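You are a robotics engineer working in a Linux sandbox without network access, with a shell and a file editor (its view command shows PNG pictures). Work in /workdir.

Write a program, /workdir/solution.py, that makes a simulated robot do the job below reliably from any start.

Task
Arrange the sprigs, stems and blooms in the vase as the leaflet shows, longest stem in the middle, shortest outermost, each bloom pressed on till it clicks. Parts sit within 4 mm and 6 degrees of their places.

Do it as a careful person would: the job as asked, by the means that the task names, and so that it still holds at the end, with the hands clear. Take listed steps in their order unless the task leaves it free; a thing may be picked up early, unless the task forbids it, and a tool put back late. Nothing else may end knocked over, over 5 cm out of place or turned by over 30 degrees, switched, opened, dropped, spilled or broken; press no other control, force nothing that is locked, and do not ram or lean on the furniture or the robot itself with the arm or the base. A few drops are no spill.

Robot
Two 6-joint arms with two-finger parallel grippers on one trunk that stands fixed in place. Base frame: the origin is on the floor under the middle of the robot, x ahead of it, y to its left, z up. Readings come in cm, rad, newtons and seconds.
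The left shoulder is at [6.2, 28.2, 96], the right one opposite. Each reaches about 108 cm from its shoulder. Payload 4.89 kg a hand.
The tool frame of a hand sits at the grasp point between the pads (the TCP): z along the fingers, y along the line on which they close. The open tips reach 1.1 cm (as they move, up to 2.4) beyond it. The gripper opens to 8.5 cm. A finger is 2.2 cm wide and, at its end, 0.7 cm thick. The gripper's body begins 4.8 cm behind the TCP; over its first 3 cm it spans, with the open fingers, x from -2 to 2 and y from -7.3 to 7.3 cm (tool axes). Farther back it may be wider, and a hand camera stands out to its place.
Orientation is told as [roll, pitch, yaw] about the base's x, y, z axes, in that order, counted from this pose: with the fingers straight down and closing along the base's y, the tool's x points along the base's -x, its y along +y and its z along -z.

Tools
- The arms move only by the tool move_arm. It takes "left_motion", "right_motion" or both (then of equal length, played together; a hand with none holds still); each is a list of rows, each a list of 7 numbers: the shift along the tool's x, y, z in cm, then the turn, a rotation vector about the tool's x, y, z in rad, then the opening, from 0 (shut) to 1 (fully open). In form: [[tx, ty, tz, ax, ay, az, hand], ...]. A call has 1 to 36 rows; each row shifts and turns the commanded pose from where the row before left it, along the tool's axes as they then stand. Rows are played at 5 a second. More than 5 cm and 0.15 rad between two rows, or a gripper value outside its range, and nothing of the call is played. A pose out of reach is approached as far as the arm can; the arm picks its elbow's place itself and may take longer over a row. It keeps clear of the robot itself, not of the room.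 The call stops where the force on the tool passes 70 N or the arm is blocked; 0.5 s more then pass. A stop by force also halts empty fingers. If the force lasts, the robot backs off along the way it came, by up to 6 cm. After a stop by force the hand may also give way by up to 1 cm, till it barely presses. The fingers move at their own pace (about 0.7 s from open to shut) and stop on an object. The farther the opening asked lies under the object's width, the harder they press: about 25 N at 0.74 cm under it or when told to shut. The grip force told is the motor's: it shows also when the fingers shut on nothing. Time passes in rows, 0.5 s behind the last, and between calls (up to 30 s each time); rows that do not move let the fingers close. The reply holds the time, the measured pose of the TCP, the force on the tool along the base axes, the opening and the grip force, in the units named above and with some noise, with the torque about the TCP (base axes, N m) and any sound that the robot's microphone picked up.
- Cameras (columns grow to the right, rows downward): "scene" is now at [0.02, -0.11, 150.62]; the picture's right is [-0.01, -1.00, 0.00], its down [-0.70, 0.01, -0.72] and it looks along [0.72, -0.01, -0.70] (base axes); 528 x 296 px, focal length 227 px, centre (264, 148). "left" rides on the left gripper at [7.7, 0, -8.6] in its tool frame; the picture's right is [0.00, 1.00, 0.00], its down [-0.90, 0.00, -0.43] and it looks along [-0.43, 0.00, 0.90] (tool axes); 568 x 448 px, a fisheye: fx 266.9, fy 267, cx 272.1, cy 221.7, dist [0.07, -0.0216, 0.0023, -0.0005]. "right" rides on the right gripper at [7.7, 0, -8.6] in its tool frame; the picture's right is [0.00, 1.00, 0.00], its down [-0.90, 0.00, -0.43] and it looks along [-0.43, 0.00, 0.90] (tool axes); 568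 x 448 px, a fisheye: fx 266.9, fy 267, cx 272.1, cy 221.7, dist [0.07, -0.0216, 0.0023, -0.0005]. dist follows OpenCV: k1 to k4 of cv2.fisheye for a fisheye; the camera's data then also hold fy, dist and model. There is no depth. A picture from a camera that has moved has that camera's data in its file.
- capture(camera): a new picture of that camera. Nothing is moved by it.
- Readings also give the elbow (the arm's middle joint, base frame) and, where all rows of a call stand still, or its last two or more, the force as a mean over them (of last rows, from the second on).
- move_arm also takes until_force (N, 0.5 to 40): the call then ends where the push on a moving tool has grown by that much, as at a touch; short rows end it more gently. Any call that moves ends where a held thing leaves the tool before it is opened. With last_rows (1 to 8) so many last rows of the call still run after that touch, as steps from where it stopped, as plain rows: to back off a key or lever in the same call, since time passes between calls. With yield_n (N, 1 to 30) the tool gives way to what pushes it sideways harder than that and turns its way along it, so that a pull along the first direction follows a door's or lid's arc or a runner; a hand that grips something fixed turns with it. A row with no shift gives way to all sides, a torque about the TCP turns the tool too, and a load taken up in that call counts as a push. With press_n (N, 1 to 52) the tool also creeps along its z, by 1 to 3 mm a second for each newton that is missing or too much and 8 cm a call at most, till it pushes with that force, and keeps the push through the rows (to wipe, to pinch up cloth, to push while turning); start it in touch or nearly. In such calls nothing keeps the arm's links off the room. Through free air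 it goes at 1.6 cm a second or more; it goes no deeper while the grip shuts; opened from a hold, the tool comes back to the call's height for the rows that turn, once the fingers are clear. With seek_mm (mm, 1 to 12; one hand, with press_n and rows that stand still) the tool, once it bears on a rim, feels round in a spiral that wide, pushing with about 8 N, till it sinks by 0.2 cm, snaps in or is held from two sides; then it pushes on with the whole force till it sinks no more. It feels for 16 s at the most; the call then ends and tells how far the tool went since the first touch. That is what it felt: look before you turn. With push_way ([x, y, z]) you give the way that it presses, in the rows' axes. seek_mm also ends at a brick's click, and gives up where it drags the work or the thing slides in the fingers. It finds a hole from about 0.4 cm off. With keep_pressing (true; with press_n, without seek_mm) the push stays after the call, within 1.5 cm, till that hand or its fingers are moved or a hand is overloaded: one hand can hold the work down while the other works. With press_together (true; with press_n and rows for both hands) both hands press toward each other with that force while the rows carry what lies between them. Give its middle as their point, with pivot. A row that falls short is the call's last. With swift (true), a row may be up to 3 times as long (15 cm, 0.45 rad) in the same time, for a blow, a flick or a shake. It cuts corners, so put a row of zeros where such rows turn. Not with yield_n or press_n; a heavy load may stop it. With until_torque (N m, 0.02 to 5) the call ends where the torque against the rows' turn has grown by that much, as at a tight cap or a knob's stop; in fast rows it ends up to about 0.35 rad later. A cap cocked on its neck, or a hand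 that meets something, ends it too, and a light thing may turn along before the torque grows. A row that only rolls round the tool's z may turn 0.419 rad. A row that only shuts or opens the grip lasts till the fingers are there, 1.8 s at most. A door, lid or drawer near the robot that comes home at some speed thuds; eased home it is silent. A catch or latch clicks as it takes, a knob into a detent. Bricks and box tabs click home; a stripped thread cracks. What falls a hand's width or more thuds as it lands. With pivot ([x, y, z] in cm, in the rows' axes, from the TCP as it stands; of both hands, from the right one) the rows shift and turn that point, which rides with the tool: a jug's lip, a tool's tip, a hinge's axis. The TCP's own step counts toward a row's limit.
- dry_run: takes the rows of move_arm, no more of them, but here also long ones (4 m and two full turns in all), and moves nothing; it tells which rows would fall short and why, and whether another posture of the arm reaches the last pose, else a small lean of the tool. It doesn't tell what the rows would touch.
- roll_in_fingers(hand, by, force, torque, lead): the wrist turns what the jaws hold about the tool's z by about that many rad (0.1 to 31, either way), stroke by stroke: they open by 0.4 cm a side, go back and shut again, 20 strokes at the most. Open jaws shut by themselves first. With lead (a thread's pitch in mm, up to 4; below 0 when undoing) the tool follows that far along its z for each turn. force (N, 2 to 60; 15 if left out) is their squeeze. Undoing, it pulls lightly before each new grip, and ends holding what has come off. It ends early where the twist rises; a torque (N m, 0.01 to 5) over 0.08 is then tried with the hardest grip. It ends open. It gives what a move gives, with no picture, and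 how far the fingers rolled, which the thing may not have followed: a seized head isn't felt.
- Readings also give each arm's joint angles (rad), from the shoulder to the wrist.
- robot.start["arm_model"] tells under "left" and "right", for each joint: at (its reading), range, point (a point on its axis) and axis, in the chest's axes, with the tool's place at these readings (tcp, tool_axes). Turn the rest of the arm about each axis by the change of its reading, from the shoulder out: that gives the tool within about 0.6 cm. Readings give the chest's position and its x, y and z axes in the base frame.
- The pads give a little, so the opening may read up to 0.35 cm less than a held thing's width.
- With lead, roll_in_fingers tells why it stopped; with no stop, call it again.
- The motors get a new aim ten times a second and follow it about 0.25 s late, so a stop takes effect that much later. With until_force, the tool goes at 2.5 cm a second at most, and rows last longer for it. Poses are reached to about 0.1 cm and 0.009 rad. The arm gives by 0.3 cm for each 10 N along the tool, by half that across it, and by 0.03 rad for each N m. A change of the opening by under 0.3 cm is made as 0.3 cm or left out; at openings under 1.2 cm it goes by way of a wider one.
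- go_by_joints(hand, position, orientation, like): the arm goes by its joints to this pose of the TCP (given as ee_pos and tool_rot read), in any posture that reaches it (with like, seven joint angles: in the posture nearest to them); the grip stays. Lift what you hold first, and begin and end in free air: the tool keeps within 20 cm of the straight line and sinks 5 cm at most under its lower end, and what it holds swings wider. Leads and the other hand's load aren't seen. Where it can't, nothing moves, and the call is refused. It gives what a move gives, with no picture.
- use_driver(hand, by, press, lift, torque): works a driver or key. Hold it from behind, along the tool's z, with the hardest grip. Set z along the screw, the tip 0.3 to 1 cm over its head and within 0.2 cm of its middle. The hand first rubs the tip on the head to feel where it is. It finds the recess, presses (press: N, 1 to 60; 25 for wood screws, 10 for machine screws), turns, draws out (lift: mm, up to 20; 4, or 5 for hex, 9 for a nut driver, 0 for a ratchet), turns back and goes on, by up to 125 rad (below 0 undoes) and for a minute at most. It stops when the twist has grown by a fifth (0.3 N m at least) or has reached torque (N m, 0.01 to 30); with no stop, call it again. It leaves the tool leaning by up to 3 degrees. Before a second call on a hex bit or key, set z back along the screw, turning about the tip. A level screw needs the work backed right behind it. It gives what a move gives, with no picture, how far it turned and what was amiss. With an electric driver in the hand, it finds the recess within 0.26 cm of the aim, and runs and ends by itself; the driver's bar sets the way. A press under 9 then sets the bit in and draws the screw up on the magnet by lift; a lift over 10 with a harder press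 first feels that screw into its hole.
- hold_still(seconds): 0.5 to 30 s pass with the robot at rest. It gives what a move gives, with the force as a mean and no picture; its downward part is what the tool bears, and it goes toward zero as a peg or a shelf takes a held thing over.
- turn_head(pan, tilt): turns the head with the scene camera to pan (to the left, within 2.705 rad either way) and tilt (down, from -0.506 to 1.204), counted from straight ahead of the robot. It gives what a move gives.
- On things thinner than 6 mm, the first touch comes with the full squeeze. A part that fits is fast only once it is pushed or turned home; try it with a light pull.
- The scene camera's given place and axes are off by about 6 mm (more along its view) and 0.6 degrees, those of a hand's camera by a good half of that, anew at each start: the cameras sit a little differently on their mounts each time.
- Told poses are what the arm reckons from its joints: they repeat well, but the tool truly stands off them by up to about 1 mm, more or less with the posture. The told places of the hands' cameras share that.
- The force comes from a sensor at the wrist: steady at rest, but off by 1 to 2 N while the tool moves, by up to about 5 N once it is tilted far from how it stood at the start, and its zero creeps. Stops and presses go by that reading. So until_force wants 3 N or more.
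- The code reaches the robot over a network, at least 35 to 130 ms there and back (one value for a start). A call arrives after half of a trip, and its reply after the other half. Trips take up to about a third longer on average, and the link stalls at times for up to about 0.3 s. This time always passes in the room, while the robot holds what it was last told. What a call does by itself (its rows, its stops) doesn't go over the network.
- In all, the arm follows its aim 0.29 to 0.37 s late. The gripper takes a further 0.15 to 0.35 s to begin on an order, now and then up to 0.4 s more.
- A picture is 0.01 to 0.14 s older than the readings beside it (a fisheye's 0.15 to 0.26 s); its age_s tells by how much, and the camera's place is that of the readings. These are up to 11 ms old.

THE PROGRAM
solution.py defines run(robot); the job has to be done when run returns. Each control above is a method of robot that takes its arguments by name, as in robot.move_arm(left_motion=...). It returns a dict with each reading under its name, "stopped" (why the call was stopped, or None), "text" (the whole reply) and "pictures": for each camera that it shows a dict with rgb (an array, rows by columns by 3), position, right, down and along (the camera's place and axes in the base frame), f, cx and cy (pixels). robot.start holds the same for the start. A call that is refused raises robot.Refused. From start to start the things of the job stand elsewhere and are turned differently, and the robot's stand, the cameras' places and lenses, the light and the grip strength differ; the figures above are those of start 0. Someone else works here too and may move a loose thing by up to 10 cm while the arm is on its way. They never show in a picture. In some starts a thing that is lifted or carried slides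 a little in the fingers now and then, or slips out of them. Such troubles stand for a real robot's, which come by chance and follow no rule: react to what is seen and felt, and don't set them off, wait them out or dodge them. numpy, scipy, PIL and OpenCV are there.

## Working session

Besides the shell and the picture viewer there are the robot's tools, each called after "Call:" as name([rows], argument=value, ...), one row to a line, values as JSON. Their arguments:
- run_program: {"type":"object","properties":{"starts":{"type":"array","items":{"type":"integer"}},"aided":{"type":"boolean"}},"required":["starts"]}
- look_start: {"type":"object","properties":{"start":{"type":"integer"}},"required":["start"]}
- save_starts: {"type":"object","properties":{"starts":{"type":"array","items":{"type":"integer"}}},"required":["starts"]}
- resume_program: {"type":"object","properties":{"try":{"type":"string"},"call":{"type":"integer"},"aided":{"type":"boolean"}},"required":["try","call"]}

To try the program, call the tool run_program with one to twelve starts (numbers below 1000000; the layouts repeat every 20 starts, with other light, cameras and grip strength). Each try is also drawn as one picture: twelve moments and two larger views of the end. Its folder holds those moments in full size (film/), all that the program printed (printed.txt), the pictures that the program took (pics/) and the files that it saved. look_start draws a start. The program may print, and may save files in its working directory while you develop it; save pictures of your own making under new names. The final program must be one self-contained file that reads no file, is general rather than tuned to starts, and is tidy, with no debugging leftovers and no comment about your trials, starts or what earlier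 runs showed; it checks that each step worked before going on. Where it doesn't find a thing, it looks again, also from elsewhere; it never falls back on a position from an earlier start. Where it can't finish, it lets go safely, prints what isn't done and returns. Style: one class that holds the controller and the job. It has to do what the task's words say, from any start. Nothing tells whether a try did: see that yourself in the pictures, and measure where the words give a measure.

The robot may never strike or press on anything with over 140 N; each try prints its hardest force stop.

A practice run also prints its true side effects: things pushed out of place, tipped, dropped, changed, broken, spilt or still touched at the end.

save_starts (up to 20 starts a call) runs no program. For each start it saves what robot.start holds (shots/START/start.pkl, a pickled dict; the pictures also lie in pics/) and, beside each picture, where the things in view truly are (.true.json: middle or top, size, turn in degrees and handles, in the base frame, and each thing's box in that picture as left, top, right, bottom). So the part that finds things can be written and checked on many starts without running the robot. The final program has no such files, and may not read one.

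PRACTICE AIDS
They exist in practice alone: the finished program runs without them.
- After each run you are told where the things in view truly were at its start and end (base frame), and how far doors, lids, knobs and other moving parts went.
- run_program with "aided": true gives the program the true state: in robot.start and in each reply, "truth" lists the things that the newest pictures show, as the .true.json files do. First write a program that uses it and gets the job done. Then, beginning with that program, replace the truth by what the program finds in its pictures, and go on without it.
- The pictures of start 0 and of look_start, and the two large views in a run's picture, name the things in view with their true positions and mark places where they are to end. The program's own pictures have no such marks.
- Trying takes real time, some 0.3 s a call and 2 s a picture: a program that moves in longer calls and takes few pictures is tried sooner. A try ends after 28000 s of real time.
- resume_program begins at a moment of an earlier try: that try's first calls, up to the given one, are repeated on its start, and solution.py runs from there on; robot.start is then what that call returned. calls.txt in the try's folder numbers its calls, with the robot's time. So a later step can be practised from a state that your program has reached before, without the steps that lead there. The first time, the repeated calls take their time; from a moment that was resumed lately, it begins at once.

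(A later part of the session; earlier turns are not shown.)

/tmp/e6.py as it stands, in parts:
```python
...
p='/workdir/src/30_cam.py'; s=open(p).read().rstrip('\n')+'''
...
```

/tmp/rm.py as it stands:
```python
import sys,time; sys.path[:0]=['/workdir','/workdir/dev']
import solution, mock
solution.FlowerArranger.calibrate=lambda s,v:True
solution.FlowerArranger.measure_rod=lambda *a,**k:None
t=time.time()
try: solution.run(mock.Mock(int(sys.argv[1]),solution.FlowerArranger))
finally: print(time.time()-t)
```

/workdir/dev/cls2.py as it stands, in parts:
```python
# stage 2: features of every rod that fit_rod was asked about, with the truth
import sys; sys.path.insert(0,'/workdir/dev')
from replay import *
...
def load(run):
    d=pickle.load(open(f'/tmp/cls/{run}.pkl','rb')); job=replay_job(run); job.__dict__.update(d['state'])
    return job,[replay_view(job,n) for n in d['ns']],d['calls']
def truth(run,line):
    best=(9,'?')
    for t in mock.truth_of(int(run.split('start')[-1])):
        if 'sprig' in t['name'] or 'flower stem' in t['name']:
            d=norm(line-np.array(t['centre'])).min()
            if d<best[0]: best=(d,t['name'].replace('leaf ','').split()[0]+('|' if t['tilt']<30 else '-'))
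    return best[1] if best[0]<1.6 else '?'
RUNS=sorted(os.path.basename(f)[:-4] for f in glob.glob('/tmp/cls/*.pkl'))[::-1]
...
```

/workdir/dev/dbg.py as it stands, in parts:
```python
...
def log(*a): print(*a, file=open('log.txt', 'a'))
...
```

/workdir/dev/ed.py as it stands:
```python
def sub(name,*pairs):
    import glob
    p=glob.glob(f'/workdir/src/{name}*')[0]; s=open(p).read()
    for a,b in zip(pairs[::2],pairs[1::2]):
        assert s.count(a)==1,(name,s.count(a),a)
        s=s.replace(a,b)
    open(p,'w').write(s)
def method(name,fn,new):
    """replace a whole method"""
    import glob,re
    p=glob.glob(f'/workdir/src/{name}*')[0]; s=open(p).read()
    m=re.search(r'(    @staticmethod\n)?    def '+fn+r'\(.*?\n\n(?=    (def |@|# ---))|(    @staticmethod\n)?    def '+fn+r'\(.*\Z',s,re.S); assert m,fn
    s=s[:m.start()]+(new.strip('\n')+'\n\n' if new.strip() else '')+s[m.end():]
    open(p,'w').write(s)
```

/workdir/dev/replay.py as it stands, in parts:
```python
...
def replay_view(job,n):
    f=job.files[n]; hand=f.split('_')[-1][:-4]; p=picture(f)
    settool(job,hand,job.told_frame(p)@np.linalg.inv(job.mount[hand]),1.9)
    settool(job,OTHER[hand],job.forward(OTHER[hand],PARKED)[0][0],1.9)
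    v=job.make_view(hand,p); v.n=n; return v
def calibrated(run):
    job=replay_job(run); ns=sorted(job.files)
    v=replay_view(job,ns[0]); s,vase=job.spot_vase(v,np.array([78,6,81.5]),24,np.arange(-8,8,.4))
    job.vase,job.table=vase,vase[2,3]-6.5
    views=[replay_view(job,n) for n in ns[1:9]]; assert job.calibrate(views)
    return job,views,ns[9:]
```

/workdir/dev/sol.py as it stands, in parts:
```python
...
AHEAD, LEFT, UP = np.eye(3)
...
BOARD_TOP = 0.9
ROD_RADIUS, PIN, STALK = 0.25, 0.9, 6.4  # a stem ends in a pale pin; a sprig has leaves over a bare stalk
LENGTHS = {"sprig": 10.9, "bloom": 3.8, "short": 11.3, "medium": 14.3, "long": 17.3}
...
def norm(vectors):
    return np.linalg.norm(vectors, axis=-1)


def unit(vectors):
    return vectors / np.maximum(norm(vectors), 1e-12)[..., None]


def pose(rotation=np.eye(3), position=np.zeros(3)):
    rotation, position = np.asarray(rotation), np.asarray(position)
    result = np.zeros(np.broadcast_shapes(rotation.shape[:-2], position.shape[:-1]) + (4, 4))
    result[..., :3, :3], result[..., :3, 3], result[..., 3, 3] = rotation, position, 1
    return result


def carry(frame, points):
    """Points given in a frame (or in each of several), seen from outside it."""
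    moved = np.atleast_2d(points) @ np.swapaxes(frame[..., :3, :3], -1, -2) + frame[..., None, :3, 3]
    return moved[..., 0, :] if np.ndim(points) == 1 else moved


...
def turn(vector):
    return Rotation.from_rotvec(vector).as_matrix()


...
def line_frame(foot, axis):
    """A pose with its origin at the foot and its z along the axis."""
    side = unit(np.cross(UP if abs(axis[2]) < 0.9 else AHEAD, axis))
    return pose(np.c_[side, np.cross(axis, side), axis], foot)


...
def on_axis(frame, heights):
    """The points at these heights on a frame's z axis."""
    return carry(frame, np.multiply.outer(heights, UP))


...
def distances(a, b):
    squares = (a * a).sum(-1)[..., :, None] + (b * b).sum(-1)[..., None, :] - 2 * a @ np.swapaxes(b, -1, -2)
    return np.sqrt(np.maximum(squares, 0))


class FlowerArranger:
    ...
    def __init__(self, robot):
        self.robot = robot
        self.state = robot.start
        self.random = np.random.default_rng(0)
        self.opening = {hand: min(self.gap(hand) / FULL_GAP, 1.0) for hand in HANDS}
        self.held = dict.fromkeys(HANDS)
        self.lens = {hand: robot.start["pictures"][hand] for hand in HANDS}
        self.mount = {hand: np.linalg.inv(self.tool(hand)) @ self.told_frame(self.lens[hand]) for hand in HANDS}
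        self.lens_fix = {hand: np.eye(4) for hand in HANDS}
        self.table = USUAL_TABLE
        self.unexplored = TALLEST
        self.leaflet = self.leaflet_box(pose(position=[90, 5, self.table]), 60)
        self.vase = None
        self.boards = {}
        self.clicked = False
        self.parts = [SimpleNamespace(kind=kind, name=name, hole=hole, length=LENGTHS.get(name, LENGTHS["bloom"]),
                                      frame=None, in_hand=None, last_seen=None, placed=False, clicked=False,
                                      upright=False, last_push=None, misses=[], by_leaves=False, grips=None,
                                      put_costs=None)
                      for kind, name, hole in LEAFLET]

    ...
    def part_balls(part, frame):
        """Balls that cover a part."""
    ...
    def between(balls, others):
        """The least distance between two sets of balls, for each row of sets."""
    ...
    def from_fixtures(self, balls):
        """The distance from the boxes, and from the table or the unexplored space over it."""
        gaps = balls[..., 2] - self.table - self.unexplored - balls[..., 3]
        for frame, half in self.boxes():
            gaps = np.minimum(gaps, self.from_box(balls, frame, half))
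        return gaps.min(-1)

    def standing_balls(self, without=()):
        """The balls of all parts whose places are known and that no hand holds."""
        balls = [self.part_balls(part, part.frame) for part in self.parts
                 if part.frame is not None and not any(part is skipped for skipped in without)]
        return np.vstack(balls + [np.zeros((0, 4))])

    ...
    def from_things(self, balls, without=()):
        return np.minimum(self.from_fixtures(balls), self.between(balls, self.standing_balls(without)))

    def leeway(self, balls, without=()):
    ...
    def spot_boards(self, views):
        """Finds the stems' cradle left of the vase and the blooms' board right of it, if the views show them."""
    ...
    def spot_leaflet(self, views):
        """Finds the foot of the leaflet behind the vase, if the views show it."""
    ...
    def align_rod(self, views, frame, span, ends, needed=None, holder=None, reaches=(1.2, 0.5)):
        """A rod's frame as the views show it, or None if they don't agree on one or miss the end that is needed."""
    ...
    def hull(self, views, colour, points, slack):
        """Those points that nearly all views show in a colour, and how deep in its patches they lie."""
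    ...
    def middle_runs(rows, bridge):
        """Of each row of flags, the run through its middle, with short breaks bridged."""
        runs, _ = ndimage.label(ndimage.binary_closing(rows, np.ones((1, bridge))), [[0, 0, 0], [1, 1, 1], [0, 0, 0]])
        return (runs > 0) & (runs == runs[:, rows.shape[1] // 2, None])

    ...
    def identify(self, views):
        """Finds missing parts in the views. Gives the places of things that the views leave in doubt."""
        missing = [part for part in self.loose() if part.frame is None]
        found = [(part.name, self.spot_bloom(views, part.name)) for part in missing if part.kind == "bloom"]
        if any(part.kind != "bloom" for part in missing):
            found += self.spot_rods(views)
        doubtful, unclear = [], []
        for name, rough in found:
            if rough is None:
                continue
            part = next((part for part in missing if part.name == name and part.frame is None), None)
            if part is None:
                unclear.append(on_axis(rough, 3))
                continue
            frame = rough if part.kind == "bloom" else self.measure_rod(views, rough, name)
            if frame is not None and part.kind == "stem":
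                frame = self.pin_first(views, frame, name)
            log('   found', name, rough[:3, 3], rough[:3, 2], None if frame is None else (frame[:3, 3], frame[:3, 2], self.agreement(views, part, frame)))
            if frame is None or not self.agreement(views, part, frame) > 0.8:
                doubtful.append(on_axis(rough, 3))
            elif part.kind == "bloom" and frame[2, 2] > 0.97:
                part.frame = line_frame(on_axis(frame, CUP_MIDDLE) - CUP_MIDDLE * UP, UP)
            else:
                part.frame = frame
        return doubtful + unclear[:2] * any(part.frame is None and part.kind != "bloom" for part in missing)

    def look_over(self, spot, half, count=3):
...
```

```bash
cd /workdir && cat > /tmp/e1.py <<'E'
import sys; sys.path.insert(0,'/workdir/dev')
from ed import *
method('55','fit_rod','''
    def leafiness(self, views, frame, heights):
        """How many points round a rod, at these heights of its frame, lie deep in the green."""
        ring = 0.7 * turn(np.outer(np.arange(24) * np.pi / 12, UP))[:, :, 0]
        points = carry(frame, (np.outer(heights, UP)[:, None] + ring).reshape(-1, 3))
        return np.sum(self.hull(views, "green", points, 0.0)[1] > 0.2)

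    def fit_rod(self, views, line):
        """The name (None if unclear) and the frame of the sprig or stem that lies about a line of points."""
        rough, half = line_frame(line.mean(0), unit(line[-1] - line[0])), norm(line[-1] - line[0]) / 2
        frame = self.align_rod(views, rough, (-half, half), [])
        frame = rough if frame is None else frame
        marks = np.arange(-15, 15, 0.1)
        points, _ = self.hull(views, "green", on_axis(frame, marks), 0.0)
        marks = marks[self.middle_runs((distances(on_axis(frame, marks), points) < 0.05).any(1)[None], 25)[0]]
        unclear = None, frame @ pose(position=-3 * UP)
        if len(marks) < 60:
            return unclear
        leaves = [self.leafiness(views, frame, end) for end in (marks[:42:2], marks[-42::2])]
        log('   ', frame is rough, marks[[0, -1]], leaves)
        if max(leaves) < 40:
            name = min(("short", "medium", "long"), key=lambda name: abs(LENGTHS[name] - PIN - np.ptp(marks)))
            green = LENGTHS[name] - PIN
            fits = frame is not rough and max(leaves) < 20 and abs(np.ptp(marks) - green) < 0.9
            return (name, frame @ pose(position=(marks.mean() - green / 2) * UP)) if fits else unclear
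        steep = abs(frame[2, 2]) > 0.9
        way = np.copysign(1, frame[2, 2] if steep else leaves[1] - leaves[0])
        foot, axis = on_axis(frame, marks[0 if way > 0 else -1]), way * frame[:3, 2]
        if steep:
            foot = foot + axis * (self.table + BOARD_TOP - foot[2]) / axis[2]
        return "sprig", line_frame(foot, axis)
''')
sub('10','''        self.boards = {}
''','''        self.boards = {}
        self.strays = np.zeros((0, 4))
''')
sub('20','''        return np.minimum(self.from_fixtures(balls), self.between(balls, self.standing_balls(without)))
''','''        things = np.vstack([self.standing_balls(without), self.strays])
        return np.minimum(self.from_fixtures(balls), self.between(balls, things))
''')
sub('60','''        return doubtful + unclear[:2] * any(part.frame is None and part.kind != "bloom" for part in missing)
''','''        lacking = any(part.frame is None and part.kind != "bloom" for part in missing)
        self.note_strays(found, lacking)
        return doubtful + unclear[:2] * lacking

    def note_strays(self, found, lacking):
        """While a sprig or stem is lacking, keeps as obstacles those that were seen but stand for no known part."""
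        rods = {part.name: part for part in self.parts if part.kind != "bloom"}
        balls = np.vstack([self.strays] + [self.part_balls(rods[name], frame) for name, frame in found if name in rods])
        self.strays = balls[lacking & (self.between(balls[:, None], self.standing_balls()) > 0.5)]
''')
E
python3 /tmp/e1.py; cat > dev/cls3.py <<'E'
# the present fit_rod on the stored lines, against the old answers and the truth
import sys; sys.path.insert(0,'/workdir/dev')
from cls2 import *
for run in RUNS[int(sys.argv[1])::2]:
    job,views,calls=load(run)
    for line,(name,frame) in calls:
        n,f=job.fit_rod(views,line)
        if n!=name or np.abs(f-frame).max()>0.05: print(run,truth(run,line),name,'->',n,frame[:3,2:].T.ravel(),f[:3,2:].T.ravel(),flush=True)
print('done')
E
(OMP_NUM_THREADS=1 python3 dev/cls3.py 0 > /tmp/cls/a3.txt 2>&1 &) ; sleep 3; OMP_NUM_THREADS=1 timeout 500 python3 dev/cls3.py 1 > /tmp/cls/b3.txt 2>&1; sleep 15; cat /tmp/cls/a3.txt /tmp/cls/b3.txt; cat dev/dbg.py dev/t2.py dev/build.sh
```

```text
030_start79 short- sprig -> short [-1.    0.03 -0.   87.25 54.27 76.52] [ 1.   -0.03  0.   76.8  54.56 76.51]
024_start34 sprig| None -> sprig [ -0.02   0.19   0.98  91.31 -27.52  79.22] [ -0.02   0.19   0.98  91.38 -28.37  74.9 ]
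done
030_start78 sprig| None -> sprig [  0.03   0.07  -1.    89.56 -18.99  84.36] [ -0.03  -0.07   1.    89.85 -18.3   74.91]
017_start26 ? sprig -> sprig [  0.22  -0.82  -0.52  85.17 -28.89  85.3 ] [ -0.22   0.82   0.52  87.14 -36.12  80.7 ]
done

# ======================= development wrapper
import pickle as _pk, time as _tm
np.set_printoptions(precision=2, suppress=True, linewidth=200)
def log(*a): print(*a, file=open('log.txt', 'a'))
class Tap:
    def __init__(s, robot):
        s.r = robot; s.start = robot.start; s.Refused = robot.Refused; s.n = 0; s.last = robot.start; s.job = None
    def __getattr__(s, name):
        def call(**kw):
            r = getattr(s.r, name)(**kw); s.n += 1
            if name == 'capture':
                p = r['pictures'][kw['camera']]
                _pk.dump(dict(picture=p, hand=kw['camera'], state={k: v for k, v in s.last.items() if k not in ('pictures', 'text')}, truth=r.get('truth'),
                              fix=s.job and s.job.lens_fix, vase=s.job and s.job.vase), open(f'c{s.n:03d}.pkl', 'wb'))
                log(s.n, 'capture', kw['camera'])
            elif 'time' in r:
                s.last = r
                extra = [l for l in r['text'].split('\n') if not l.startswith(('left_', 'right_', 'chest', 'head', 'time', 'left j', 'right j', 'stopped'))]
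                hs = [h for h in HANDS if h + '_motion' in kw] or HANDS
                log(s.n, name[:4], 't', r['time'], {k: (len(v) if 'motion' in k else v) for k, v in kw.items()},
                    *[f"| {h[0]} {np.round(r[h + '_ee_pos'], 2).tolist()} {np.round(r[h + '_tool_rot'], 3).tolist()} F{r[h + '_wrist_force']} gap {r[h + '_finger_gap']} {r[h + '_grip_force']}" for h in hs], r['stopped'] or '', extra or '')
            return r
        return call
def said(job):
    return [l for l in job.state['text'].split('\n') if not l.startswith(('left_', 'right_', 'chest', 'head', 'time', 'left j', 'right j'))]
def tr(job, key, zmin=0):
    return [(t['name'], t['centre'], t['yaw'], t['tilt']) for t in (job.state.get('truth') or []) if key in t['name'] and t['centre'][2] > zmin]
def rpy(r, p=(0, 0, 0)):
    return pose(Rotation.from_euler('xyz', np.radians(r)).as_matrix() * [-1, 1, -1], np.array(p, float))
def save(job, name):
    _pk.dump({k: v for k, v in job.__dict__.items() if k not in ('robot', 'state', 'do_step')}, open(name, 'wb'))

def run(robot):
    t0 = _tm.time(); c0 = _tm.process_time()
    tap = Tap(robot); job = tap.job = FlowerArranger(tap)
    step = job.do_step
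    def do_step(part):
        if not part.placed:
            log('STEP', part.name, part.hole, 'call', tap.n, 'cpu', round(_tm.process_time() - c0))
            save(job, f'job{tap.n:03d}.pkl')
        return step(part)
    job.do_step = do_step
    job.run()
    print('real', round(_tm.time() - t0), 'cpu', round(_tm.process_time() - c0), 'sim', job.state['time'], 'calls', tap.n)
#!/bin/bash
# build.sh [extra files]: src + extras -> solution.py ; src alone -> dev/sol.py
cd /workdir; cat src/*.py > dev/sol.py; cat src/*.py "$@" > solution.py; python3 -m py_compile solution.py
```

```bash
cd /workdir && cat > /tmp/w6.py <<'E'
import sys; sys.path.insert(0,'/workdir/dev')
from replay import *
sol.log=lambda *a: print(*a) if not str(a[0]).startswith(('   bloom','rod','   pin')) else None
job,views,ns=calibrated('030_start79')
views+=[replay_view(job,n) for n in ns[:4]]; ns=ns[4:]
print(job.spot_boards(views),job.spot_leaflet(views))
views+=[replay_view(job,n) for n in ns[:6]]
job.spot_boards(views); d=job.identify(views); print('doubt',d); print('missing',[p.name for p in job.parts if p.frame is None],job.strays.shape)
# a stem wrongly held for a sprig
sol.log=lambda *a: None
job.parts[1].frame,job.parts[3].frame=job.parts[3].frame,None
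print(job.identify(views),job.strays.shape,job.strays[:1])
print(job.identify(views),job.strays.shape,job.strays[:1])
job.parts[1].frame=None
print(job.identify(views),job.strays.shape,[p.name for p in job.parts if p.frame is None])
E
python3 /tmp/w6.py; cat dev/sm.sh; timeout 400 python3 dev/rm.py 27 28 q | tail
```

```text
   edges 0.48 [82.31 49.94 74.91]
   edges 0.61 [ 77.46 -13.51  74.91]
   edges 0.61 [101.61  18.03  74.21]
True True
   edges 0.67 [82.29 49.89 74.91]
   edges 0.65 [ 77.47 -13.54  74.91]
    False [-8.2  8.2] [np.int64(0), np.int64(0)]
    False [-6.7  6.5] [np.int64(0), np.int64(0)]
    False [-4.2  3.6] [np.int64(8), np.int64(212)]
    False [-5.3  5.2] [np.int64(8), np.int64(0)]
    False [-4.8  5.2] [np.int64(373), np.int64(0)]
    False [-5.2  5. ] [np.int64(0), np.int64(0)]
    False [-4.1  4.1] [np.int64(188), np.int64(9)]
    False [-4.3  8.5] [np.int64(0), np.int64(0)]
   found pink [ 76.99 -17.56  74.85] [-0.02 -0.01  1.  ] (array([ 76.99, -17.56,  74.85]), array([-0.02, -0.01,  1.  ]), np.float64(1.0))
   found red [ 70.28 -13.95  74.91] [-0.13  0.16  0.98] (array([ 70.28, -13.95,  74.91]), array([-0.13,  0.16,  0.98]), np.float64(0.9907407407407407))
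   found yellow [67.36 -4.03 74.81] [0. 0. 1.] (array([67.36, -4.03, 74.81]), array([0., 0., 1.]), np.float64(1.0))
   found purple [ 68.37 -25.06  74.82] [-0.03 -0.08  1.  ] (array([ 68.37, -25.06,  74.82]), array([-0.03, -0.08,  1.  ]), np.float64(0.9833333333333333))
   found orange [ 76.67 -24.7   74.83] [-0.04 -0.02  1.  ] (array([ 76.67, -24.7 ,  74.83]), array([-0.04, -0.02,  1.  ]), np.float64(1.0))
   found long [90.1  49.72 76.55] [-1.    0.02 -0.  ] (array([73.65, 50.14, 76.5 ]), array([ 1.  , -0.03, -0.  ]), np.float64(1.0))
   found medium [74.95 41.09 76.47] [ 1.   -0.03  0.01] (array([75.01, 41.06, 76.46]), array([ 1.  , -0.03,  0.01]), np.float64(1.0))
   found sprig [ 84.98 -21.62  74.91] [ 0.02 -0.03  1.  ] (array([ 84.9 , -21.62,  74.92]), array([ 0.05, -0.03,  1.  ]), np.float64(1.0))
   found short [76.8  54.56 76.51] [ 1.   -0.03  0.  ] (array([76.8 , 54.53, 76.51]), array([ 1.  , -0.03,  0.  ]), np.float64(1.0))
   found sprig [77.45 -6.64 75.29] [0.2  0.98 0.02] (array([77.42, -6.73, 75.22]), array([0.21, 0.98, 0.04]), np.float64(1.0))
   found short [76.6  45.57 76.48] [ 1.   -0.03  0.  ] (array([76.63, 45.57, 76.48]), array([ 1.  , -0.03,  0.  ]), np.float64(1.0))
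   found sprig [ 84.67 -13.48  74.91] [ 0.04 -0.08  1.  ] (array([ 84.93, -13.6 ,  74.92]), array([-0.04, -0.05,  1.  ]), np.float64(0.9907407407407407))
   found medium [75.21 59.15 76.49] [ 1.   -0.03  0.  ] (array([75.49, 59.15, 76.5 ]), array([ 1.  , -0.03,  0.  ]), np.float64(1.0))
doubt []
missing [] (0, 4)
[array([78.05, -3.69, 75.34])] (16, 4) [[77.5  -6.38 75.29  0.3 ]]
[array([78.03, -3.79, 75.34])] (32, 4) [[77.5  -6.38 75.29  0.3 ]]
[] (0, 4) []
#!/bin/bash
# sm.sh rundir : one line per step
grep -E "^[0-9]+ (move|capture)|^STEP|ENTER|^AIM|^LEAN|^NUDGE|^TIP|^PUSH|LOST|moved|hand-over|^APART|^LAY|FINISH|INSPECT|^PLAN|^HOVER|thud" runs/$1/log.txt | sed -E "s/array//g; s/np.float64//g; s/[][(),']/ /g; s/  */ /g" | awk '
/^[0-9]+ (move|capture)/{c=$1; if($0~/thud/) printf " THUD@%s", c; if($0~/held thing left/) printf " LEFT@%s", c; if($0~/70 N|blocked/) printf " HARD@%s", c; next}
/^STEP/{printf "\n%s %s:", c, $2; n=$2} /^PLAN/{printf " P%.1f%s", $9, substr($10,1,1)} /^HOVER/{if($3=="inf") printf " Hinf"}
/^AIM/{printf " A%s%s", $2, ($NF=="None"?"x":"")} /ENTER/{if($(NF-1)=="True"&&$NF>.5) printf " in"; else printf " %s%s", ($(NF-1)=="True"?"f":""), $NF}
/^LEAN/{if($2!=n){printf " | %s %s", c, $2; n=$2}; if($3=="None") printf " L?"; else printf " L%.2f", sqrt($3*$3+$4*$4)} /^NUDGE/{printf " n"} /^TIP/{printf " TIP"} /^PUSH/{printf " PUSH%.1f", $3}
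/LOST/{printf " LOST@%s", c} /^ moved/{printf " moved-%s@%s", $2, c} /hand-over/{printf " HO%s", ($NF=="None"?"x":"")} /^APART/{printf " APART"} /^LAY/{printf " LAY"}
/FINISH/{if($4<.8||$4=="nan") printf " F%.1f", $4; if($3=="False" && $2~/pink|red|yellow|purple|orange/) printf " NOCLICK"} /INSPECT/{if($3<.85||$3=="nan") printf " I-%s%.1f", $2, $3} END{print ""}'
short   True cpu 8 sim 36 {'route': 5, 'aim': 1, 'enter': 1}
short   True cpu 14 sim 55 {'route': 12, 'meeting_place': 1, 'hand_over': 1, 'route_FAIL': 2, 'aim': 1, 'enter': 1}
pink    True cpu 3 sim 35 {'route': 5, 'aim': 1, 'enter': 1}
red     True cpu 4 sim 40 {'route': 5, 'aim': 1, 'enter': 1}
medium  True cpu 9 sim 67 {'route': 11, 'meeting_place': 1, 'hand_over': 1, 'aim': 1, 'enter': 1}
medium  True cpu 10 sim 61 {'route': 12, 'meeting_place': 1, 'hand_over': 1, 'route_FAIL': 1, 'aim': 1, 'enter': 1}
yellow  True cpu 5 sim 41 {'route': 6, 'aim': 1, 'enter': 1}
purple  True cpu 6 sim 43 {'route': 7, 'route_FAIL': 1, 'aim': 1, 'enter': 1}
long    True cpu 7 sim 38 {'route': 6, 'aim': 1, 'enter': 1}
orange  True cpu 5 sim 38 {'route': 5, 'aim': 1, 'enter': 1}
```

```bash
cd /workdir && cat > /tmp/e2.py <<'E'
import sys; sys.path.insert(0,'/workdir/dev')
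from ed import *
method('60','note_strays','''
    def note_strays(self, found, lacking):
        """While a sprig or stem is lacking, keeps as obstacles those that were seen but stand for no known part."""
        rods = {part.name: part for part in self.parts if part.kind != "bloom"}
        for name, frame in found:
            if name in rods:
                balls = self.part_balls(rods[name], frame)
                self.strays = np.vstack([balls, self.strays[self.between(self.strays[:, None], balls) > 0]])
        self.strays = self.strays[lacking & (self.between(self.strays[:, None], self.standing_balls()) > 0.5)]
''')
E
python3 /tmp/e2.py; python3 /tmp/w6.py | tail -5; dev/build.sh dev/dbg.py; tail -15 solution.py; cat dev/t2.py | head
```

```text
doubt []
missing [] (0, 4)
[array([78.05, -3.69, 75.34])] (16, 4) [[77.5  -6.38 75.29  0.3 ]]
[array([78.03, -3.79, 75.34])] (16, 4) [[77.48 -6.48 75.29  0.3 ]]
[] (0, 4) []
                s.last = r
                extra = [l for l in r['text'].split('\n') if not l.startswith(('left_', 'right_', 'chest', 'head', 'time', 'left j', 'right j', 'stopped'))]
                hs = [h for h in HANDS if h + '_motion' in kw] or HANDS
                log(s.n, name[:4], 't', r['time'], {k: (len(v) if 'motion' in k else v) for k, v in kw.items()},
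                    *[f"| {h[0]} {np.round(r[h + '_ee_pos'], 2).tolist()} {np.round(r[h + '_tool_rot'], 3).tolist()} F{r[h + '_wrist_force']} gap {r[h + '_finger_gap']} {r[h + '_grip_force']}" for h in hs], r['stopped'] or '', extra or '')
            return r
        return call
def said(job):
    return [l for l in job.state['text'].split('\n') if not l.startswith(('left_', 'right_', 'chest', 'head', 'time', 'left j', 'right j'))]
def tr(job, key, zmin=0):
    return [(t['name'], t['centre'], t['yaw'], t['tilt']) for t in (job.state.get('truth') or []) if key in t['name'] and t['centre'][2] > zmin]
def rpy(r, p=(0, 0, 0)):
    return pose(Rotation.from_euler('xyz', np.radians(r)).as_matrix() * [-1, 1, -1], np.array(p, float))
def save(job, name):
    _pk.dump({k: v for k, v in job.__dict__.items() if k not in ('robot', 'state', 'do_step')}, open(name, 'wb'))

def run(robot):
    t0 = _tm.time(); c0 = _tm.process_time()
    tap = Tap(robot); job = tap.job = FlowerArranger(tap)
    step = job.do_step
    def do_step(part):
        if not part.placed:
            log('STEP', part.name, part.hole, 'call', tap.n, 'cpu', round(_tm.process_time() - c0))
            save(job, f'job{tap.n:03d}.pkl')
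        return step(part)
```

```bash
cd /workdir && dev/build.sh dev/dbg.py dev/t2.py && tail -5 solution.py && cp -r src /tmp/src_031 && grep -c "^def run" solution.py
```

```text
            save(job, f'job{tap.n:03d}.pkl')
        return step(part)
    job.do_step = do_step
    job.run()
    print('real', round(_tm.time() - t0), 'cpu', round(_tm.process_time() - c0), 'sim', job.state['time'], 'calls', tap.n)
2
```

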